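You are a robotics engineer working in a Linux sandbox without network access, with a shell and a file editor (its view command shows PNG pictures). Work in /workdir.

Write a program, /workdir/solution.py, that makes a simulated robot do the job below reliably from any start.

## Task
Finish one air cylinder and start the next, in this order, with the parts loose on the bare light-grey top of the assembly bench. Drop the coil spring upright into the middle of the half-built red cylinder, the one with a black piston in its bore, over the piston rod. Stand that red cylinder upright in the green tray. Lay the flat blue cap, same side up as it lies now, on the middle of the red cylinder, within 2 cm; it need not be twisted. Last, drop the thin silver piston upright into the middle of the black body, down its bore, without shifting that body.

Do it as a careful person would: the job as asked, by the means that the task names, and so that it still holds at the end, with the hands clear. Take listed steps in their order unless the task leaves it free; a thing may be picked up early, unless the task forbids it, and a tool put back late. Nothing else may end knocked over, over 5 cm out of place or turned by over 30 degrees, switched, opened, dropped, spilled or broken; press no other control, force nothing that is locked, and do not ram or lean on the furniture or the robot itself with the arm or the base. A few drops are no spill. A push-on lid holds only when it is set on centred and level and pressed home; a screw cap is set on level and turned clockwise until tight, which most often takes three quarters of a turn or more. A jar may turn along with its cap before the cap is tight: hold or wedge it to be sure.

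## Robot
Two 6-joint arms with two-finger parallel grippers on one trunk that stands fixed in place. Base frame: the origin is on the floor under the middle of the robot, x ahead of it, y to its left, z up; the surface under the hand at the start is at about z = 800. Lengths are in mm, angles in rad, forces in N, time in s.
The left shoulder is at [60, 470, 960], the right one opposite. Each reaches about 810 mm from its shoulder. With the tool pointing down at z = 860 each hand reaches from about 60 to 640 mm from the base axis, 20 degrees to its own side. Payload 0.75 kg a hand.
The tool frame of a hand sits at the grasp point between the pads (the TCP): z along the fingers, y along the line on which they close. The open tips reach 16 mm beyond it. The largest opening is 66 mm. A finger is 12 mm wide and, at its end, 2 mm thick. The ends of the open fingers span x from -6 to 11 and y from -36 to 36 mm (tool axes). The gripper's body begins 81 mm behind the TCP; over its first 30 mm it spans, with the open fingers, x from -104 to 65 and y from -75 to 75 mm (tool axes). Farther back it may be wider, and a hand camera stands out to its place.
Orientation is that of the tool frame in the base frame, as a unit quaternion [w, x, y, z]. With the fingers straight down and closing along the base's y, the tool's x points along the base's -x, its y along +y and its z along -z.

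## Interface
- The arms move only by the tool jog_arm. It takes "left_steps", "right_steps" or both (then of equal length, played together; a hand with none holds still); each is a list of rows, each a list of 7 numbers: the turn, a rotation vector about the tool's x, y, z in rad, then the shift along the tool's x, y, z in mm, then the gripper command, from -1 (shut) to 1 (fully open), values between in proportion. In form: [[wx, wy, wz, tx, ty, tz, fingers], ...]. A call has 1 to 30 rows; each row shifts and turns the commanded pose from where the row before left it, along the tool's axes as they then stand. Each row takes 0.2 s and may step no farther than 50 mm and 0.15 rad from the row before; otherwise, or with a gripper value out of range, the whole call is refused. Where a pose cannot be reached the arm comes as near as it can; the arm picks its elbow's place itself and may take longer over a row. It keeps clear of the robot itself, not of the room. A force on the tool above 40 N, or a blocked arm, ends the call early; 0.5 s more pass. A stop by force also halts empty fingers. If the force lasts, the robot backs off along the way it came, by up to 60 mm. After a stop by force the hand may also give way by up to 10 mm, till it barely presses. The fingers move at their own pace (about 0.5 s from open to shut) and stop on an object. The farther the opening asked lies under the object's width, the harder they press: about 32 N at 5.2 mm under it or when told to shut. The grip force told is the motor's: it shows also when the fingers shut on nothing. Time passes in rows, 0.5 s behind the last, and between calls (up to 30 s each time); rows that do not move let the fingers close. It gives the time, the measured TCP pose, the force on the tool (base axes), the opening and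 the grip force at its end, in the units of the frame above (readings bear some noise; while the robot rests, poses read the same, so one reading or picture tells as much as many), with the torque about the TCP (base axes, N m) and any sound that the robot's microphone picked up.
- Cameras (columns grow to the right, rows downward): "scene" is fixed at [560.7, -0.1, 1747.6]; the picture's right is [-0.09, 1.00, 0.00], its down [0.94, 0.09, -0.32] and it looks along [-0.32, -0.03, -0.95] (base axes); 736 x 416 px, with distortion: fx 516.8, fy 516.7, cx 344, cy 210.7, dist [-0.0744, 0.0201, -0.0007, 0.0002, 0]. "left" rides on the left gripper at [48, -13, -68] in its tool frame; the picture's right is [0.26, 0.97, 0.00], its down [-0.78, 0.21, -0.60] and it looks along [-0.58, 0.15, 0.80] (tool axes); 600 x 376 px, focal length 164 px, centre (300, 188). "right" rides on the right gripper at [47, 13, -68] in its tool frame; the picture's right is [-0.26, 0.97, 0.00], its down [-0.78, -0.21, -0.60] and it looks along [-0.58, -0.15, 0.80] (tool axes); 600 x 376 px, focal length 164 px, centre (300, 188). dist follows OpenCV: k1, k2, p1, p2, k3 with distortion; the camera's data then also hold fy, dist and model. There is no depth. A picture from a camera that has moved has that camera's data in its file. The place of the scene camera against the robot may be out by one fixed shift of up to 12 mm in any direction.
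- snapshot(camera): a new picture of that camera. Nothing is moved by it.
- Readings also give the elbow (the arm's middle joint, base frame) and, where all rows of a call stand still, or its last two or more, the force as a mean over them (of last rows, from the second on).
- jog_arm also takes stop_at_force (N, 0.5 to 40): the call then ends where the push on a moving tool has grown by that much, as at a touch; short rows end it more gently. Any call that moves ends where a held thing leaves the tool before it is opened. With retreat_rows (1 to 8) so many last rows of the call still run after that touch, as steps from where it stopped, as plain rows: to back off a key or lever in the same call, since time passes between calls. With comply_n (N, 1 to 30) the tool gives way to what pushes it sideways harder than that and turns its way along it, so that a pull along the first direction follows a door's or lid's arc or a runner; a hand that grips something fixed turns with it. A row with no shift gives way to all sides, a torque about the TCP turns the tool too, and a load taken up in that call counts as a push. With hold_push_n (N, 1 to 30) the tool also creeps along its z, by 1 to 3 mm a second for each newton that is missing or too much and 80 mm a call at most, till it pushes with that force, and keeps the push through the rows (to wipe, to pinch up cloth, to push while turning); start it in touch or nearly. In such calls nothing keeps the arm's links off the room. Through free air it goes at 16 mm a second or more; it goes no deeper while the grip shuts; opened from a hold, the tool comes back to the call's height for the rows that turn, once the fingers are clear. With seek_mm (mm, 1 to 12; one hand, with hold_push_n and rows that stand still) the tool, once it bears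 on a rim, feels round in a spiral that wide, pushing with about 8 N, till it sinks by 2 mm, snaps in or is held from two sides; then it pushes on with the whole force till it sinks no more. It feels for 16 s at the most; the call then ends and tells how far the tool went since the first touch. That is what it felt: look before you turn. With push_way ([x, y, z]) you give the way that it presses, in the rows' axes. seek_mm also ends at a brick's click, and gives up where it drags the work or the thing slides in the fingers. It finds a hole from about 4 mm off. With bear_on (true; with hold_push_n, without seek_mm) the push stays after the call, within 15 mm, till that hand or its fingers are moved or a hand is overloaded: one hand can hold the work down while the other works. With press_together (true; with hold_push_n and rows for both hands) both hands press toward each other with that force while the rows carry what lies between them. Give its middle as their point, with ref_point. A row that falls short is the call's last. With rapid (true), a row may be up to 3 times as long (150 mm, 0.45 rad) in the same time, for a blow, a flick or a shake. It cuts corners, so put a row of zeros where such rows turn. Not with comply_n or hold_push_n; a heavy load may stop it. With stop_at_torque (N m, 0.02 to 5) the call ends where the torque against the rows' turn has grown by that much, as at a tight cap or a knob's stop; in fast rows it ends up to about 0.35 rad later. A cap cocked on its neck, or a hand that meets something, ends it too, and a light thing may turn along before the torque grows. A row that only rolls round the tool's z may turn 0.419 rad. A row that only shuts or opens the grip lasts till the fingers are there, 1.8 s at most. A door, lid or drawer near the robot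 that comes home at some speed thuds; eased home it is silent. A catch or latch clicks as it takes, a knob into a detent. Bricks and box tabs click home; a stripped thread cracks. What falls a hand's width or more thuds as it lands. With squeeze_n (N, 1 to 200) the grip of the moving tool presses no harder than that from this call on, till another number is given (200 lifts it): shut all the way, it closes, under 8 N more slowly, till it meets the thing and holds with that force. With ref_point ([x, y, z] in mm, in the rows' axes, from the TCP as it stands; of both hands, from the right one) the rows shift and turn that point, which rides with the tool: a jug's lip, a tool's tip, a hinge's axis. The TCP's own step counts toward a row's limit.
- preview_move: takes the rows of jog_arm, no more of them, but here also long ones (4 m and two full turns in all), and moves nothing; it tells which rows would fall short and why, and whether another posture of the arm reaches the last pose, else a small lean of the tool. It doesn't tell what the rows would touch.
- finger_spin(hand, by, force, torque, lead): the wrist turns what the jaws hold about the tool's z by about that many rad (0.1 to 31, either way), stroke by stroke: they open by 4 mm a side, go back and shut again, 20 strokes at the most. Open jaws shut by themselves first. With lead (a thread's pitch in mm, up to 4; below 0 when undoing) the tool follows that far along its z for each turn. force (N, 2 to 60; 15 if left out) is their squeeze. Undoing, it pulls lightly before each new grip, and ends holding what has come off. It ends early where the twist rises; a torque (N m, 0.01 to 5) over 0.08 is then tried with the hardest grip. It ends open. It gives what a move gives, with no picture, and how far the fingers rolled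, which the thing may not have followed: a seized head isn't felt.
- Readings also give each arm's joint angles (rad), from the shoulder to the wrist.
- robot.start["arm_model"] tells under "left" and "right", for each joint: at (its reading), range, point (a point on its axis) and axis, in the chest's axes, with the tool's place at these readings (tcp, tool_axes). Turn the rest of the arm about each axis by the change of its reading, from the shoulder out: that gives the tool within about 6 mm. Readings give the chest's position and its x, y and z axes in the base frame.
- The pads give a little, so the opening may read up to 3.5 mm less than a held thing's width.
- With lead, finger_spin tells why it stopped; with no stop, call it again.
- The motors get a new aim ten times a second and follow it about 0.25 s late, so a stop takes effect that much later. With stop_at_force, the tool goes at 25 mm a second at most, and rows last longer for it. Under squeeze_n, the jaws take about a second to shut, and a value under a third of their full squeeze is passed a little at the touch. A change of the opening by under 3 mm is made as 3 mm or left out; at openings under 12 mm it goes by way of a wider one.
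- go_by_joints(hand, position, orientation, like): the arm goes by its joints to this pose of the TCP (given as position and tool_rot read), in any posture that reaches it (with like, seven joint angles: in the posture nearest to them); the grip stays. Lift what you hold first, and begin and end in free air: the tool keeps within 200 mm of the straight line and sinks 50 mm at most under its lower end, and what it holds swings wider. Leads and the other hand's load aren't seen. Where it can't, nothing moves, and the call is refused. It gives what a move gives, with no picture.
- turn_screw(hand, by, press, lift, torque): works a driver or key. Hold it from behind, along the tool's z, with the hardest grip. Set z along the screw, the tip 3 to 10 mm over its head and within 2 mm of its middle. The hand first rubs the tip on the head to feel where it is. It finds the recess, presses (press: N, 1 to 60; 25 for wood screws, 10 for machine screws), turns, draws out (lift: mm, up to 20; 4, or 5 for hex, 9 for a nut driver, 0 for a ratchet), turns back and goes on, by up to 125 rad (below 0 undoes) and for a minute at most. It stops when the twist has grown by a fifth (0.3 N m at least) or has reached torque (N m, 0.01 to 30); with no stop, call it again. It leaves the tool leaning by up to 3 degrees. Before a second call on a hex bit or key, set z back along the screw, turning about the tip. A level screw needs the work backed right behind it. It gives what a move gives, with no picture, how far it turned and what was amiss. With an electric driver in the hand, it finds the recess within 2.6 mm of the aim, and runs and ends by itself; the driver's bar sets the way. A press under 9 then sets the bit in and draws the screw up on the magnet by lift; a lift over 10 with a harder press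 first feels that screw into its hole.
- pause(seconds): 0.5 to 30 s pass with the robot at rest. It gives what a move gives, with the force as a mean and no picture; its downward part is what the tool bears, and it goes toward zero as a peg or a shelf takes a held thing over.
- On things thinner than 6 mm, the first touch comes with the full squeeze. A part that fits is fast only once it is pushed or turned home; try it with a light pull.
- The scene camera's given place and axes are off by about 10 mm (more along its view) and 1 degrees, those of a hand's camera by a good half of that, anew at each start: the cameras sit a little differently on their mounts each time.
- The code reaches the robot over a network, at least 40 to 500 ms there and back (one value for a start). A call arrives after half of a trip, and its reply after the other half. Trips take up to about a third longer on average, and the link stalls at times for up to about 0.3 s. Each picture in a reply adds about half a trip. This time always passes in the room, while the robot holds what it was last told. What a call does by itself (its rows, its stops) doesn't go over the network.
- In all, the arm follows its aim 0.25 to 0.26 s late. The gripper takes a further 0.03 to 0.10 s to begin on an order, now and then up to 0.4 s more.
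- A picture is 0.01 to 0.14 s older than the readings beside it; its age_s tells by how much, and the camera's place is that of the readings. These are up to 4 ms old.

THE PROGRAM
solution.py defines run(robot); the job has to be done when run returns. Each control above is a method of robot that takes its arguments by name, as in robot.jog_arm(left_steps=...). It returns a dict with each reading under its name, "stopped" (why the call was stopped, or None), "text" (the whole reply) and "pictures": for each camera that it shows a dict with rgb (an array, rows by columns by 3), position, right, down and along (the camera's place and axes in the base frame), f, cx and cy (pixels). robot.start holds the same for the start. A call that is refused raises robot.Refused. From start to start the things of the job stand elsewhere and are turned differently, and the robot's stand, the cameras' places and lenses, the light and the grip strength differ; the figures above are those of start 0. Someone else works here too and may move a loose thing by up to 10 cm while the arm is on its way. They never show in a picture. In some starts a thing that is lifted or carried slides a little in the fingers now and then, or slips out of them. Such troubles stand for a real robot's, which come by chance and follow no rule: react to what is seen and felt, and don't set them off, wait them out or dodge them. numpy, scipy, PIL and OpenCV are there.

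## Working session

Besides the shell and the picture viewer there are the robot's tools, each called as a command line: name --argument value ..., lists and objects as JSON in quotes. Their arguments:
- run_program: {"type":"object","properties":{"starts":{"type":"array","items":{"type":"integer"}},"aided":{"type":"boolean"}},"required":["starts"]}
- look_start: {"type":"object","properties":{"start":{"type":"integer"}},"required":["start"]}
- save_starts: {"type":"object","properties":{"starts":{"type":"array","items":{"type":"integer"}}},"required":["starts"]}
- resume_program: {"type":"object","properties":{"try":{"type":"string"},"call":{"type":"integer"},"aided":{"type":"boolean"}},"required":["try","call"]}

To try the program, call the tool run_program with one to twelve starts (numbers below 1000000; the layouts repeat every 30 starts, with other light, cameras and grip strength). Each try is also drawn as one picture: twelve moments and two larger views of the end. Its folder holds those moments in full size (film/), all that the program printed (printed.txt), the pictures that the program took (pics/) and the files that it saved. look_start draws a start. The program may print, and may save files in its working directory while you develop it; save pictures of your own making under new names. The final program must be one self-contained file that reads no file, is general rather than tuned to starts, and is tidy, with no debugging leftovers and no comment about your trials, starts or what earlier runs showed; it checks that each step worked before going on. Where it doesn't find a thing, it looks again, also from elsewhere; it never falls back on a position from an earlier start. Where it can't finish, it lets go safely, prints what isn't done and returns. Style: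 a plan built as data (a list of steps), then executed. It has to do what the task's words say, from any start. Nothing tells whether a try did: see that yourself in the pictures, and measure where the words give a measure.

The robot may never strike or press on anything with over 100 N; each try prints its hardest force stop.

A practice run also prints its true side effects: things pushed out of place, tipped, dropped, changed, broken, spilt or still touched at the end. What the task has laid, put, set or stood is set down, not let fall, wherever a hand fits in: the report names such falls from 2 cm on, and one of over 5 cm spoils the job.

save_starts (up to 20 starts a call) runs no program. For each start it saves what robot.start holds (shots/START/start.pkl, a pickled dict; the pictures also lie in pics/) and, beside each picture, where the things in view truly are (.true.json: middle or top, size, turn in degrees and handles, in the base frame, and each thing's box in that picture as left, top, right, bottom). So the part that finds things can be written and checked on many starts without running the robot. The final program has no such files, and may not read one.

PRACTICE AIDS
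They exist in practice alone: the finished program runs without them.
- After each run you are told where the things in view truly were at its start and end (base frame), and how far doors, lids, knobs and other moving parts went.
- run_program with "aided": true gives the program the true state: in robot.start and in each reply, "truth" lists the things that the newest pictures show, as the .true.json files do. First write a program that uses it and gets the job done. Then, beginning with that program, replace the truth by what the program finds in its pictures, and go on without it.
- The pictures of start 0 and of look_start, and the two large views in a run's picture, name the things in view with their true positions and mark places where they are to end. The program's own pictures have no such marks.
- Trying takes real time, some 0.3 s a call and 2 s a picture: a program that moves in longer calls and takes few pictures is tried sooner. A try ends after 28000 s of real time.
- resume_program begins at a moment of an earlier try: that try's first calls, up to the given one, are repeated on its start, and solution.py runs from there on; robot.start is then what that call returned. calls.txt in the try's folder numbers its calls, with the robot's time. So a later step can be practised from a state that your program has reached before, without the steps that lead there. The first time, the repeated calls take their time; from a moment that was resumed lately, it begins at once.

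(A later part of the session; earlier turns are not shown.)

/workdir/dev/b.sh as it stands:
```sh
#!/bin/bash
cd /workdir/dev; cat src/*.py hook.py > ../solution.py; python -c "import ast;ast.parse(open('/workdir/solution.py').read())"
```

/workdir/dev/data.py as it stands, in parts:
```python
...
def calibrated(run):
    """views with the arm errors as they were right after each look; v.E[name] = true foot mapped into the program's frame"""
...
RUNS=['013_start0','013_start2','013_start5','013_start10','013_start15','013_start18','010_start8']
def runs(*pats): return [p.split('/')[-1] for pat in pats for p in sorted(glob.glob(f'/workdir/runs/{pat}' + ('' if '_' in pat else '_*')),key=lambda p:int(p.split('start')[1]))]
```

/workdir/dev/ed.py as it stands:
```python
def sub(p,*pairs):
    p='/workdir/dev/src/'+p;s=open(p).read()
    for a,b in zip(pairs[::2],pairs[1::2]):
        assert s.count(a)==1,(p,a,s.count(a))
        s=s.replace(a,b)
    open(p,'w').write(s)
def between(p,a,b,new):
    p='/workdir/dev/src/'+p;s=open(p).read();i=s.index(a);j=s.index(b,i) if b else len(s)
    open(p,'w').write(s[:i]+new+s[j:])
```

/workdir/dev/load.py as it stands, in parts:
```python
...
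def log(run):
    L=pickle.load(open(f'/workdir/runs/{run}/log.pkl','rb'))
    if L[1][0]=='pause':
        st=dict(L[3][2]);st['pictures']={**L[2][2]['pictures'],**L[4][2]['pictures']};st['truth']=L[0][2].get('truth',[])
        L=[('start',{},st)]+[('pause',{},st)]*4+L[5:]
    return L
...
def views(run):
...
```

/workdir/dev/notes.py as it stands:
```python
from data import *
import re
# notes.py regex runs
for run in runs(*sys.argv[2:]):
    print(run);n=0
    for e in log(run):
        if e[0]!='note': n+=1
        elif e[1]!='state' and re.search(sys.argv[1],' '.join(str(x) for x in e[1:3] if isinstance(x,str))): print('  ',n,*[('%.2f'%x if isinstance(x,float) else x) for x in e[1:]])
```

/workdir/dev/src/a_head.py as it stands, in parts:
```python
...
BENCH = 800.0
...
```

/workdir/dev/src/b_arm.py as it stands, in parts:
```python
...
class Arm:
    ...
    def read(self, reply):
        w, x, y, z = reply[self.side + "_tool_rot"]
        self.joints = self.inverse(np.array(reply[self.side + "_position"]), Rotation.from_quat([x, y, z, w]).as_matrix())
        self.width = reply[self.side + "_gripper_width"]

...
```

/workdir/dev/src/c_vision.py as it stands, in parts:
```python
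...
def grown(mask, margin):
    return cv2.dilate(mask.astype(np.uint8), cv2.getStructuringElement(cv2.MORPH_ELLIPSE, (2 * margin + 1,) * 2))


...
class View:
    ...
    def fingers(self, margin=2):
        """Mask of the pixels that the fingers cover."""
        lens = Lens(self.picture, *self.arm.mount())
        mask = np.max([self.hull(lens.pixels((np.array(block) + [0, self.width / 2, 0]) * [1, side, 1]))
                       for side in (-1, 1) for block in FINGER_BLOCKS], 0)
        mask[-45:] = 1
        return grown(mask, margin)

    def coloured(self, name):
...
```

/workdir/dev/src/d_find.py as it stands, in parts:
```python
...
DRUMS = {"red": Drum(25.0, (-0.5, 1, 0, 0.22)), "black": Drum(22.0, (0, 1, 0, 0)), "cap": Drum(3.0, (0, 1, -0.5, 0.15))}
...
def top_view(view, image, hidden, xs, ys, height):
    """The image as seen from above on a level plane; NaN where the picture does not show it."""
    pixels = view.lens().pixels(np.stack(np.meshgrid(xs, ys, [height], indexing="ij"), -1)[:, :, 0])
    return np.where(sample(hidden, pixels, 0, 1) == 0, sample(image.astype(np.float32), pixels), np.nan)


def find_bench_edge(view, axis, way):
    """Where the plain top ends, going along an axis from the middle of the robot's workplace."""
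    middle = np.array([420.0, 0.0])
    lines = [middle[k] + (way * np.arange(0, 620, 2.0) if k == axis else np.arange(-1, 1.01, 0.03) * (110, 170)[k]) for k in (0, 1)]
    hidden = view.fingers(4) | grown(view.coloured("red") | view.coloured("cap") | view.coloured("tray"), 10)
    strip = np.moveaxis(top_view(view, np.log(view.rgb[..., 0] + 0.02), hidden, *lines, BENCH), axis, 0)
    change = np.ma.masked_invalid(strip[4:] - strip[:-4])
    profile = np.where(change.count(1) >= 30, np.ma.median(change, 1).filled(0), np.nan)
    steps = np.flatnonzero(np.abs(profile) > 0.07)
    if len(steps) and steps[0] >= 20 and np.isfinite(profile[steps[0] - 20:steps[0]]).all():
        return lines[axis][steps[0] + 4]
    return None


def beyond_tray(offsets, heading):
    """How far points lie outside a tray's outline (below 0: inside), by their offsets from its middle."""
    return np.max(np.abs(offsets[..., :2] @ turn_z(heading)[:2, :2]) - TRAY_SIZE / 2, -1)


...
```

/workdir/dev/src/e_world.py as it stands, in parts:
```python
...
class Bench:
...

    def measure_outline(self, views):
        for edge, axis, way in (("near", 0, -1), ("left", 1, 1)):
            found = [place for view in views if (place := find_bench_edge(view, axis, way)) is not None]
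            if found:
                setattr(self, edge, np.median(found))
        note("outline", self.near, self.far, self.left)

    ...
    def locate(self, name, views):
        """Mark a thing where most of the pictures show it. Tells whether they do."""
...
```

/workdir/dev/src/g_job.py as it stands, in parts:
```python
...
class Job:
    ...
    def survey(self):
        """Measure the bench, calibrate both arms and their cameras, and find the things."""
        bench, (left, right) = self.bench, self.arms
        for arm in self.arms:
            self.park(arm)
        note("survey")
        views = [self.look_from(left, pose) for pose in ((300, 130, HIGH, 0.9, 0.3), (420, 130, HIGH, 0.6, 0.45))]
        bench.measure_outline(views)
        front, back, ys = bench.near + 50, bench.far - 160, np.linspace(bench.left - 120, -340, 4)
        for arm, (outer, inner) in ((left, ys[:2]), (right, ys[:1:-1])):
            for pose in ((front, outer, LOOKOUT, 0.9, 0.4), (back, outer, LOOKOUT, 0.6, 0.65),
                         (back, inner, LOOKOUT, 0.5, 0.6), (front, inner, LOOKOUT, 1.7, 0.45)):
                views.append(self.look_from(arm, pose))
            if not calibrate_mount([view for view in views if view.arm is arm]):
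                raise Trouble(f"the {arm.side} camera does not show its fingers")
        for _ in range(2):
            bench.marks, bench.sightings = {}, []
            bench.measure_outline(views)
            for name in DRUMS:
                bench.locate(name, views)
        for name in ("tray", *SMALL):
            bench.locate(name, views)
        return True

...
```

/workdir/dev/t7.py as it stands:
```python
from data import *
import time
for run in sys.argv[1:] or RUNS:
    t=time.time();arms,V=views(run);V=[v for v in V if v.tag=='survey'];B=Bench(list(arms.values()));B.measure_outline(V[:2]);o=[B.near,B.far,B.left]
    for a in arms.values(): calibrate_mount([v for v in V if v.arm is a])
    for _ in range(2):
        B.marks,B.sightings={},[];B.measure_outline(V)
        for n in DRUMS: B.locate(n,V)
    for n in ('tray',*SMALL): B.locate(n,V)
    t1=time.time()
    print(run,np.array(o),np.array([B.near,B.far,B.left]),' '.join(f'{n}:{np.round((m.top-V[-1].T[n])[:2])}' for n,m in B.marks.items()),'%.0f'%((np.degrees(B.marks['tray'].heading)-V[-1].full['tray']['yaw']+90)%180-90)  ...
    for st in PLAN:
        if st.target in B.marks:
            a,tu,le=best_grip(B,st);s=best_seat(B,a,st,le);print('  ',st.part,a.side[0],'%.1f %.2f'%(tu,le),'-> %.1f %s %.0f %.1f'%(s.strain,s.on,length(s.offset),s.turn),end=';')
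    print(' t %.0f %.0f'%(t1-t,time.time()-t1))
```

```bash
cd /workdir/dev; cat > o2.py <<'E'
from data import *
ims=[]
for run,ks in (('015_start44',(1,5,8)),('014_start42',(0,2,3)),('015_start48',(2,6)),('017_start57',(4,))):
    V=[v for v in calibrated(run) if v.tag=='survey']
    for k in ks:
        v=V[k];h=v.fingers(4) | grown(v.coloured("red") | v.coloured("cap") | v.coloured("tray"), 10)
        t=top_view(v,v.rgb[...,0],h,np.arange(700,100,-2.),np.arange(650,-350,-2.),BENCH)
        ims.append(np.nan_to_num(t)*255)
cv2.imwrite('a.png',np.vstack([np.hstack(ims[i:i+3]) for i in (0,3,6)]))
E
python o2.py
```

```text
[ WARN:0@0.885] global loadsave.cpp:1063 imwrite_ Unsupported depth image for selected encoder is fallbacked to CV_8U.
```

View /workdir/dev/a.png

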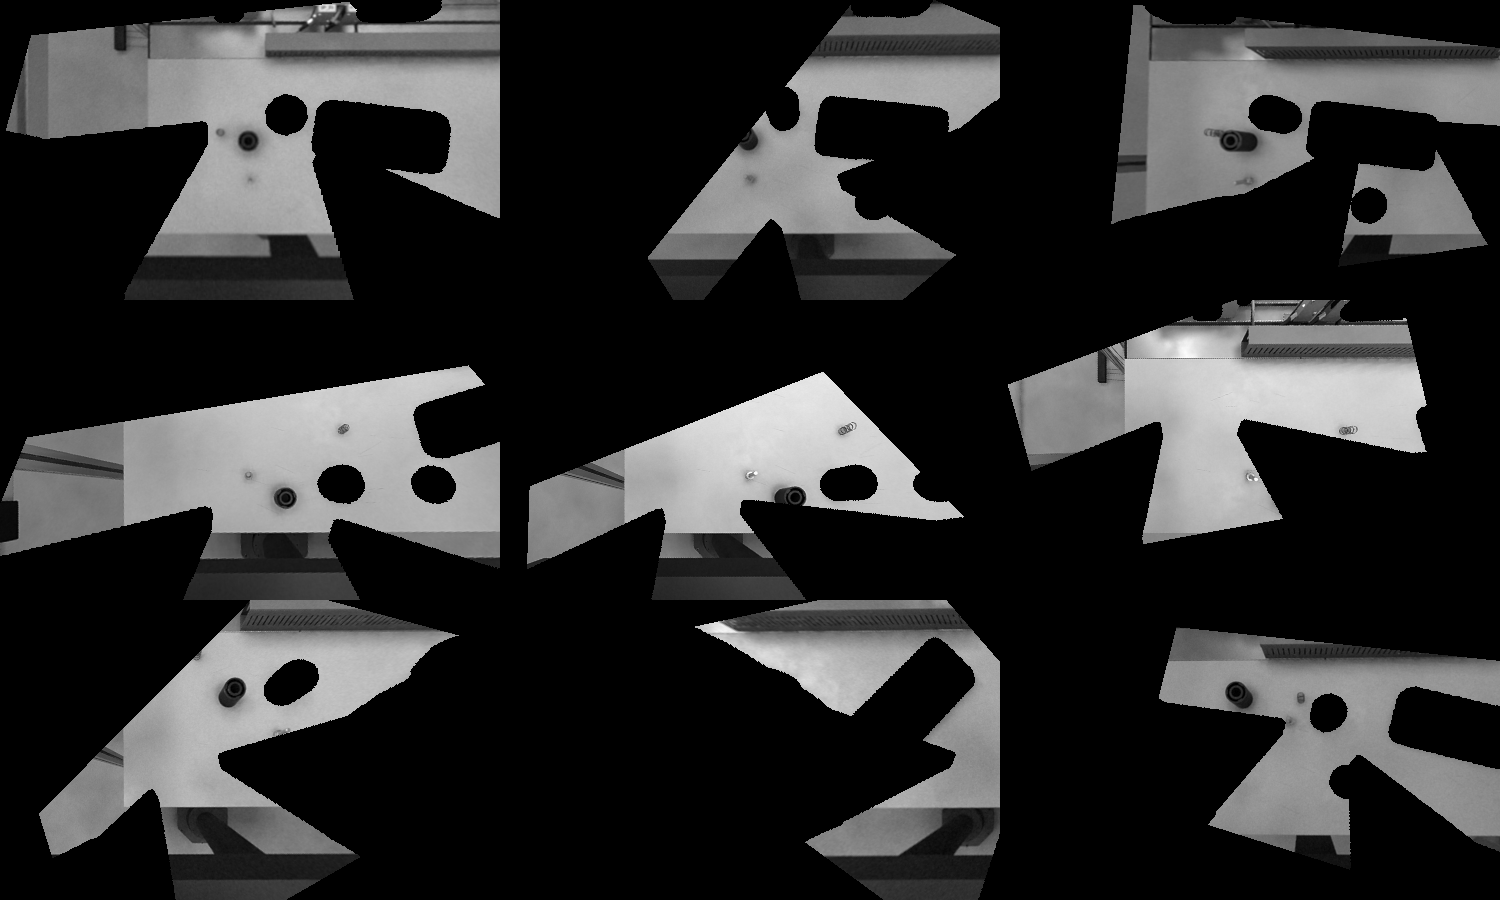

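```bash
cd /workdir/dev; python - <<'E'
from ed import *
between('d_find.py','def find_bench_edge','def beyond_tray','''def find_bench_edge(views, axis, way):
    """Where the plain top ends, going along an axis from the middle of the robot's workplace."""
    middle, breadth = (420.0, 0.0), (110.0, 220.0)
    lines = [middle[k] + (way * np.arange(0, 620, 2.0) if k == axis else np.arange(-breadth[k], breadth[k], 4.0)) for k in (0, 1)]
    stepped = shown = 0
    for view in views:
        hidden = view.fingers(4) | grown(view.coloured("red") | view.coloured("cap") | view.coloured("tray"), 10)
        strip = np.moveaxis(top_view(view, np.log(view.rgb[..., 0] + 0.02), hidden, *lines, BENCH), axis, 0)
        change = np.abs(strip[4:] - strip[:-4])
        stepped += ndimage.maximum_filter1d((change > 0.07).sum(1), 7)
        shown += ndimage.maximum_filter1d(np.isfinite(change).sum(1), 7)
    edge = np.flatnonzero(stepped > 0.7 * shown + 10)
    return lines[axis][edge[edge < edge[0] + 14] + 2].mean() if len(edge) else None


''')
sub('e_world.py','''            found = [place for view in views if (place := find_bench_edge(view, axis, way)) is not None]
            if found:
                setattr(self, edge, np.median(found))
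''','''XX''','''        for edge, axis, way in (("near", 0, -1), ("left", 1, 1)):
XX''','''        self.near = find_bench_edge(views, 0, -1) or self.near
        self.left = find_bench_edge(views, 1, 1) or self.left
''')
E
cat > o1.py <<'E'
from data import *
for run in runs(*sys.argv[1:]):
    V=[v for v in calibrated(run) if v.tag=='survey'];W=[v for v in views(run)[1] if v.tag=='survey']
    print(run[4:],*[e+':'+','.join('-' if (p:=find_bench_edge(v,a,w)) is None else '%d'%p for v in (W[:2],W,V)) for e,a,w in (("n", 0, -1),  ("l", 1, 1))],end=' | ')
E
python o1.py 010 013 014 015 016 017 2>&1 | tail -30; cat load.py
```

```text
start8 n:234,230,233 l:184,501,205 | start0 n:238,235,238 l:401,401,400 | start2 n:215,218,239 l:353,-,351 | start5 n:230,231,236 l:374,-,404 | start10 n:-,-,246 l:-,-,409 | start15 n:226,232,242 l:352,-,354 | start18 n:-,-,288 l:415,-,400 | start40 n:-,164,248 l:384,-,408 | start41 n:211,160,245 l:388,-,411 | start42 n:233,232,235 l:379,576,402 | start43 n:-,-,289 l:-,-,399 | start44 n:236,234,234 l:338,565,355 | start45 n:229,235,240 l:344,351,351 | start46 n:307,302,290 l:359,360,348 | start47 n:251,245,239 l:409,405,398 | start48 n:168,-,288 l:-,-,404 | start49 n:249,250,242 l:401,-,402 | start50 n:255,250,239 l:514,510,503 | start51 n:308,300,287 l:452,-,450 | start52 n:237,237,243 l:419,-,401 | start53 n:258,250,241 l:398,-,409 | start54 n:275,281,285 l:388,-,408 | start55 n:-,177,245 l:396,-,347 | start56 n:-,-,237 l:400,-,399 | start57 n:218,222,232 l:333,563,356 | start58 n:267,274,290 l:384,-,405 | start59 n:260,175,237 l:397,401,404 | import glob,pickle,numpy as np,cv2,sys
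np.set_printoptions(precision=2,suppress=True,linewidth=190)
def note(*a): pass
for f in sorted(glob.glob('/workdir/dev/src/*.py')): exec(compile(open(f).read(),f,'exec'))
from reach import N
from mont import mont
class Fake:
    def __init__(s,st): s.start=st
    def pause(s,**k): return s.start
    def snapshot(s,**k): return s.start
import functools
@functools.lru_cache(2)
def log(run):
    L=pickle.load(open(f'/workdir/runs/{run}/log.pkl','rb'))
    if L[1][0]=='pause':
        st=dict(L[3][2]);st['pictures']={**L[2][2]['pictures'],**L[4][2]['pictures']};st['truth']=L[0][2].get('truth',[])
        L=[('start',{},st)]+[('pause',{},st)]*4+L[5:]
    return L
def shot(s): return pickle.load(open(f'/workdir/shots/{s}/start.pkl','rb'))
def views(run):
    L=log(run);st=L[0][2];arms={s:Arm(Fake(st),s) for s in('left','right')};V=[];tag=None;T={}
    for e in L:
        if e[0]=='note':
            if len(e)==2: tag=e[1]
            continue
        T.update({t['name']:t for t in e[2].get('truth',[]) if 'centre' in t})
        if e[0]=='snapshot':
            c=e[1]['camera']
            if c in arms:
                v=View(arms[c],e[2]['pictures'][c]);v.tag=tag;v.T={k:np.array(T[n]['centre']) for k,n in N.items() if n in T};v.full={k:T[n] for k,n in N.items() if n in T};V.append(v)
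        elif 'left_position' in e[2]:
            for a in arms.values(): a.read(e[2])
    return arms,V
def fused(a,o):
    s=a.side;q0=np.delete(o[s+'_joint angles'],2);p=np.array(o[s+'_position']);w,x,y,z=o[s+'_tool_rot'];R=Rotation.from_quat([x,y,z,w]).as_matrix()
    def e(q):
        t,B=a.forward(q);return np.r_[(t-p)/0.07,Rotation.from_matrix(B@R.T).as_rotvec()/0.0008,(q-q0)/0.0005]
    r=e(q0);J=np.array([(e(q0+1e-6*d)-r)/1e-6 for d in np.eye(6)]).T
    return q0-np.linalg.lstsq(J,r,rcond=None)[0]
def moves(run):
    L=log(run);st=L[0][2];arms={s:Arm(Fake(st),s) for s in('left','right')};out=[];tag=None
    for e in L:
        if e[0]=='note':
            if len(e)==2: tag=e[1]
        elif e[0]=='go_by_joints':
            w,x,y,z=e[1]['orientation'];arms[e[1]['hand']].aim=(np.array(e[1]['position']),Rotation.from_quat([x,y,z,w]).as_matrix())
        elif e[0]=='jog_arm':
            for s,a in arms.items():
                if s+'_steps' not in e[1]: continue
                p,R=a.aim;Q=[]
                for r in e[1][s+'_steps']: p=p+R@r[3:6];R=R@Rotation.from_rotvec(r[:3]).as_matrix();Q.append(a.inverse(p,R))
                a.aim=(p,R);out.append(dict(arm=a,tag=tag,Q=np.array(Q),qc=Q[-1],q=fused(a,e[2]),n=len(Q),t=e[2]['clock'],o=e[2]))
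    return out
```

```bash
cd /workdir/dev; python - <<'E'
from ed import *
between('d_find.py','def find_bench_edge','def beyond_tray','''def find_bench_edge(views, axis, way, slack):
    """Where the plain top ends, going along an axis from the middle of the robot's workplace.

    The pictures may disagree on it by the slack."""
    middle, breadth = (420.0, 0.0), (110.0, 220.0)
    lines = [middle[k] + (way * np.arange(0, 620, 2.0) if k == axis else np.arange(-breadth[k], breadth[k], 4.0)) for k in (0, 1)]
    strips = []
    for view in views:
        hidden = view.fingers(4) | grown(view.coloured("red") | view.coloured("cap") | view.coloured("tray"), 10)
        strips.append(np.moveaxis(top_view(view, np.log(cv2.blur(view.rgb[..., 0], (3, 3)) + 0.02), hidden, *lines, BENCH), axis, 0))
    change = np.abs(np.hstack(strips)[4:] - np.hstack(strips)[:-4])
    shown = ndimage.minimum_filter1d(np.isfinite(change), slack, axis=0)
    stepped = ndimage.maximum_filter1d(change > 0.06, slack, axis=0) & shown
    edge = np.flatnonzero(stepped.sum(1) > 0.8 * shown.sum(1) + 3)
    return lines[axis][edge[edge < edge[0] + slack + 8] + 2].mean() if len(edge) else None


''')
E
cat > o1.py <<'E'
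from data import *
for run in runs(*sys.argv[1:]):
    V=[v for v in calibrated(run) if v.tag=='survey'];W=[v for v in views(run)[1] if v.tag=='survey']
    print(run[4:],*[e+':'+','.join('-' if (p:=find_bench_edge(v,a,w,s)) is None else '%d'%p for v,s in ((W[:2],21),(W,21),(V,7))) for e,a,w in (("n", 0, -1),  ("l", 1, 1))],end=' | ')
E
python o1.py 010 013 014 015 016 017 2>&1 | tail -30; echo; python notes.py outline 016 017 | cut -c1-200
```

```text
start8 n:228,224,234 l:184,192,206 | start0 n:234,230,237 l:400,402,400 | start2 n:212,216,238 l:352,362,350 | start5 n:230,230,236 l:375,556,404 | start10 n:216,220,245 l:412,414,408 | start15 n:224,226,239 l:352,354,353 | start18 n:277,284,288 l:415,413,399 | start40 n:212,220,248 l:384,562,408 | start41 n:208,210,245 l:389,-,411 | start42 n:230,226,235 l:379,561,403 | start43 n:305,284,288 l:417,427,399 | start44 n:234,228,233 l:339,358,355 | start45 n:224,226,240 l:344,352,350 | start46 n:308,295,290 l:358,361,346 | start47 n:242,238,240 l:410,406,399 | start48 n:283,286,288 l:414,400,404 | start49 n:244,238,242 l:402,420,402 | start50 n:250,242,238 l:515,513,503 | start51 n:305,295,286 l:452,452,451 | start52 n:234,230,242 l:420,431,401 | start53 n:254,242,241 l:399,382,409 | start54 n:276,280,284 l:389,-,407 | start55 n:246,222,245 l:396,-,348 | start56 n:236,222,236 l:400,-,398 | start57 n:214,216,232 l:333,534,352 | start58 n:266,275,290 l:384,562,405 | start59 n:254,222,238 l:396,400,405 | 
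016_start50
   17 outline 255.00 588.00 515.00
   36 outline 250.00 578.00 510.00
   36 outline 238.00 562.00 504.00
016_start51
   17 outline 308.00 650.00 455.00
   36 outline 295.00 638.00 452.00
   36 outline 283.00 616.00 454.00
016_start52
   18 outline 241.00 564.00 418.00
   37 outline 240.00 566.00 416.00
   37 outline 244.00 572.00 400.00
016_start53
   18 outline 261.00 592.00 399.00
   37 outline 250.00 576.00 394.00
   37 outline 242.00 568.00 407.00
016_start54
   18 outline 275.00 604.00 386.00
   37 outline 278.00 612.00 390.00
   37 outline 284.00 616.00 404.00
016_start55
   16 outline 260.00 588.00 396.00
   35 outline 250.00 569.00 375.00
   35 outline 246.00 578.00 346.00
017_start56
   13 outline 248.00 580.00 401.00
   32 outline 241.00 578.00 407.00
   32 outline 238.00 571.00 398.00
017_start57
   14 outline 218.00 560.00 334.00
   33 outline 222.00 559.00 326.00
   33 outline 232.00 561.00 354.00
017_start58
   12 outline 269.00 508.00 384.00
   31 outline 282.00 523.00 398.00
   31 outline 290.00 534.00 406.00
017_start59
   13 outline 261.00 586.00 396.00
   32 outline 240.00 564.00 384.00
   32 outline 238.00 564.00 404.00
```

```bash
cd /workdir/dev; python - <<'E'
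from ed import *
sub('d_find.py','The pictures may disagree on it by the slack.','The pictures may be off either way by the slack.')
sub('e_world.py','def measure_outline(self, views):','def measure_outline(self, views, slack):','(views, 0, -1)','(views, 0, -1, slack)','(views, 1, 1)','(views, 1, 1, slack)')
sub('g_job.py','        bench.measure_outline(views)\n        front','        bench.measure_outline(views, slack=21)\n        front',
'''            bench.measure_outline(views)
            for name in DRUMS:
                bench.locate(name, views)
''','''            for name in DRUMS:
                bench.locate(name, views)
            bench.measure_outline(views, slack=9)
''')
s=open('t7.py').read()
s=s.replace("B.measure_outline(V[:2])","B.measure_outline(V[:2],21)").replace("B.marks,B.sightings={},[];B.measure_outline(V)\n        for n in DRUMS: B.locate(n,V)","B.marks,B.sightings={},[]\n        for n in DRUMS: B.locate(n,V)\n        B.measure_outline(V,9)").replace("for run in sys.argv[1:] or RUNS:","for run in runs(*sys.argv[1:]):")
open('t7.py','w').write(s)
E
python t7.py 010 016_start55 017; ./b.sh
```

```text
010_start8 [228. 556. 184.] [236. 564. 208.] red:[-3.  4.] black:[-5.  4.] cap:[-3.  3.] tray:[-1.  7.] spring:[-4.  4.] piston:[-5.  3.] 1
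   spring r 0.2 0.40 -> 0.1 red 0 0.3;   red r 0.3 0.35 -> 0.0 tray 0 0.3;   cap r 0.3 0.35 -> 0.0 red 0 0.3;   piston l 0.3 0.35 -> 0.0 black 0 0.3; t 11 4
016_start55 [246. 574. 396.] [244. 572. 347.] red:[ 3. -8.] black:[ 4. -7.] cap:[-0. -5.] tray:[-2. -7.] spring:[ 4. -7.] piston:[ 5. -6.] -1
   spring r 0.3 0.35 -> 0.0 red 0 0.3;   red r 0.3 0.35 -> 0.0 tray 0 0.3;   cap r 0.4 0.35 -> 0.0 red 0 0.3;   piston r 0.3 0.35 -> 0.0 black 0 0.3; t 9 4
017_start56 [236. 564. 400.] [236. 564. 398.] red:[-6. -6.] black:[-2. -5.] cap:[-7. -4.] tray:[-11.  -4.] spring:[-5. -6.] piston:[-4. -5.] -1
   spring r 1.5 0.35 -> 0.0 red 0 0.3;   red r 0.3 0.35 -> 0.0 tray 0 0.3;   cap r 0.3 0.35 -> 0.0 red 0 0.3;   piston l 0.2 0.45 -> 0.1 black 0 0.3; t 10 4
017_start57 [214. 542. 333.] [232. 560. 351.] red:[-8. -1.] black:[-8. -0.] cap:[-8. -2.] tray:[-7.  0.] spring:[-8. -1.] piston:[-8. -1.] 1
   spring l 0.3 0.40 -> 0.1 red 0 0.3;   red r 0.3 0.35 -> 0.0 tray 0 0.3;   cap r 0.3 0.35 -> 0.1 red 0 0.2;   piston l 0.3 0.35 -> 0.0 black 0 0.3; t 10 4
017_start58 [266. 594. 384.] [292. 620. 406.] red:[1. 4.] black:[-0.  4.] cap:[0. 3.] tray:[1. 3.] spring:[1. 3.] piston:[-0.  3.] -0
   spring l 0.3 0.35 -> 0.0 red 0 0.3;   red l 0.3 0.75 -> 4.0 tray 50 0.2;   cap l 0.3 0.35 -> 0.0 red 0 0.3;   piston l 0.3 0.40 -> 1.7 black 0 0.3; t 9 2
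017_start59 [254. 582. 396.] [238. 566. 405.] red:[-2.  1.] black:[-3.  1.] cap:[-2.  0.] tray:[0. 3.] spring:[-2.  1.] piston:[-3.  0.] 2
   spring r 0.3 0.35 -> 0.0 red 0 0.3;   red r 0.3 0.35 -> 0.0 tray 0 0.3;   cap r 0.3 0.35 -> 0.0 red 0 0.3;   piston l 0.3 0.35 -> 0.0 black 0 0.3; t 10 4
```

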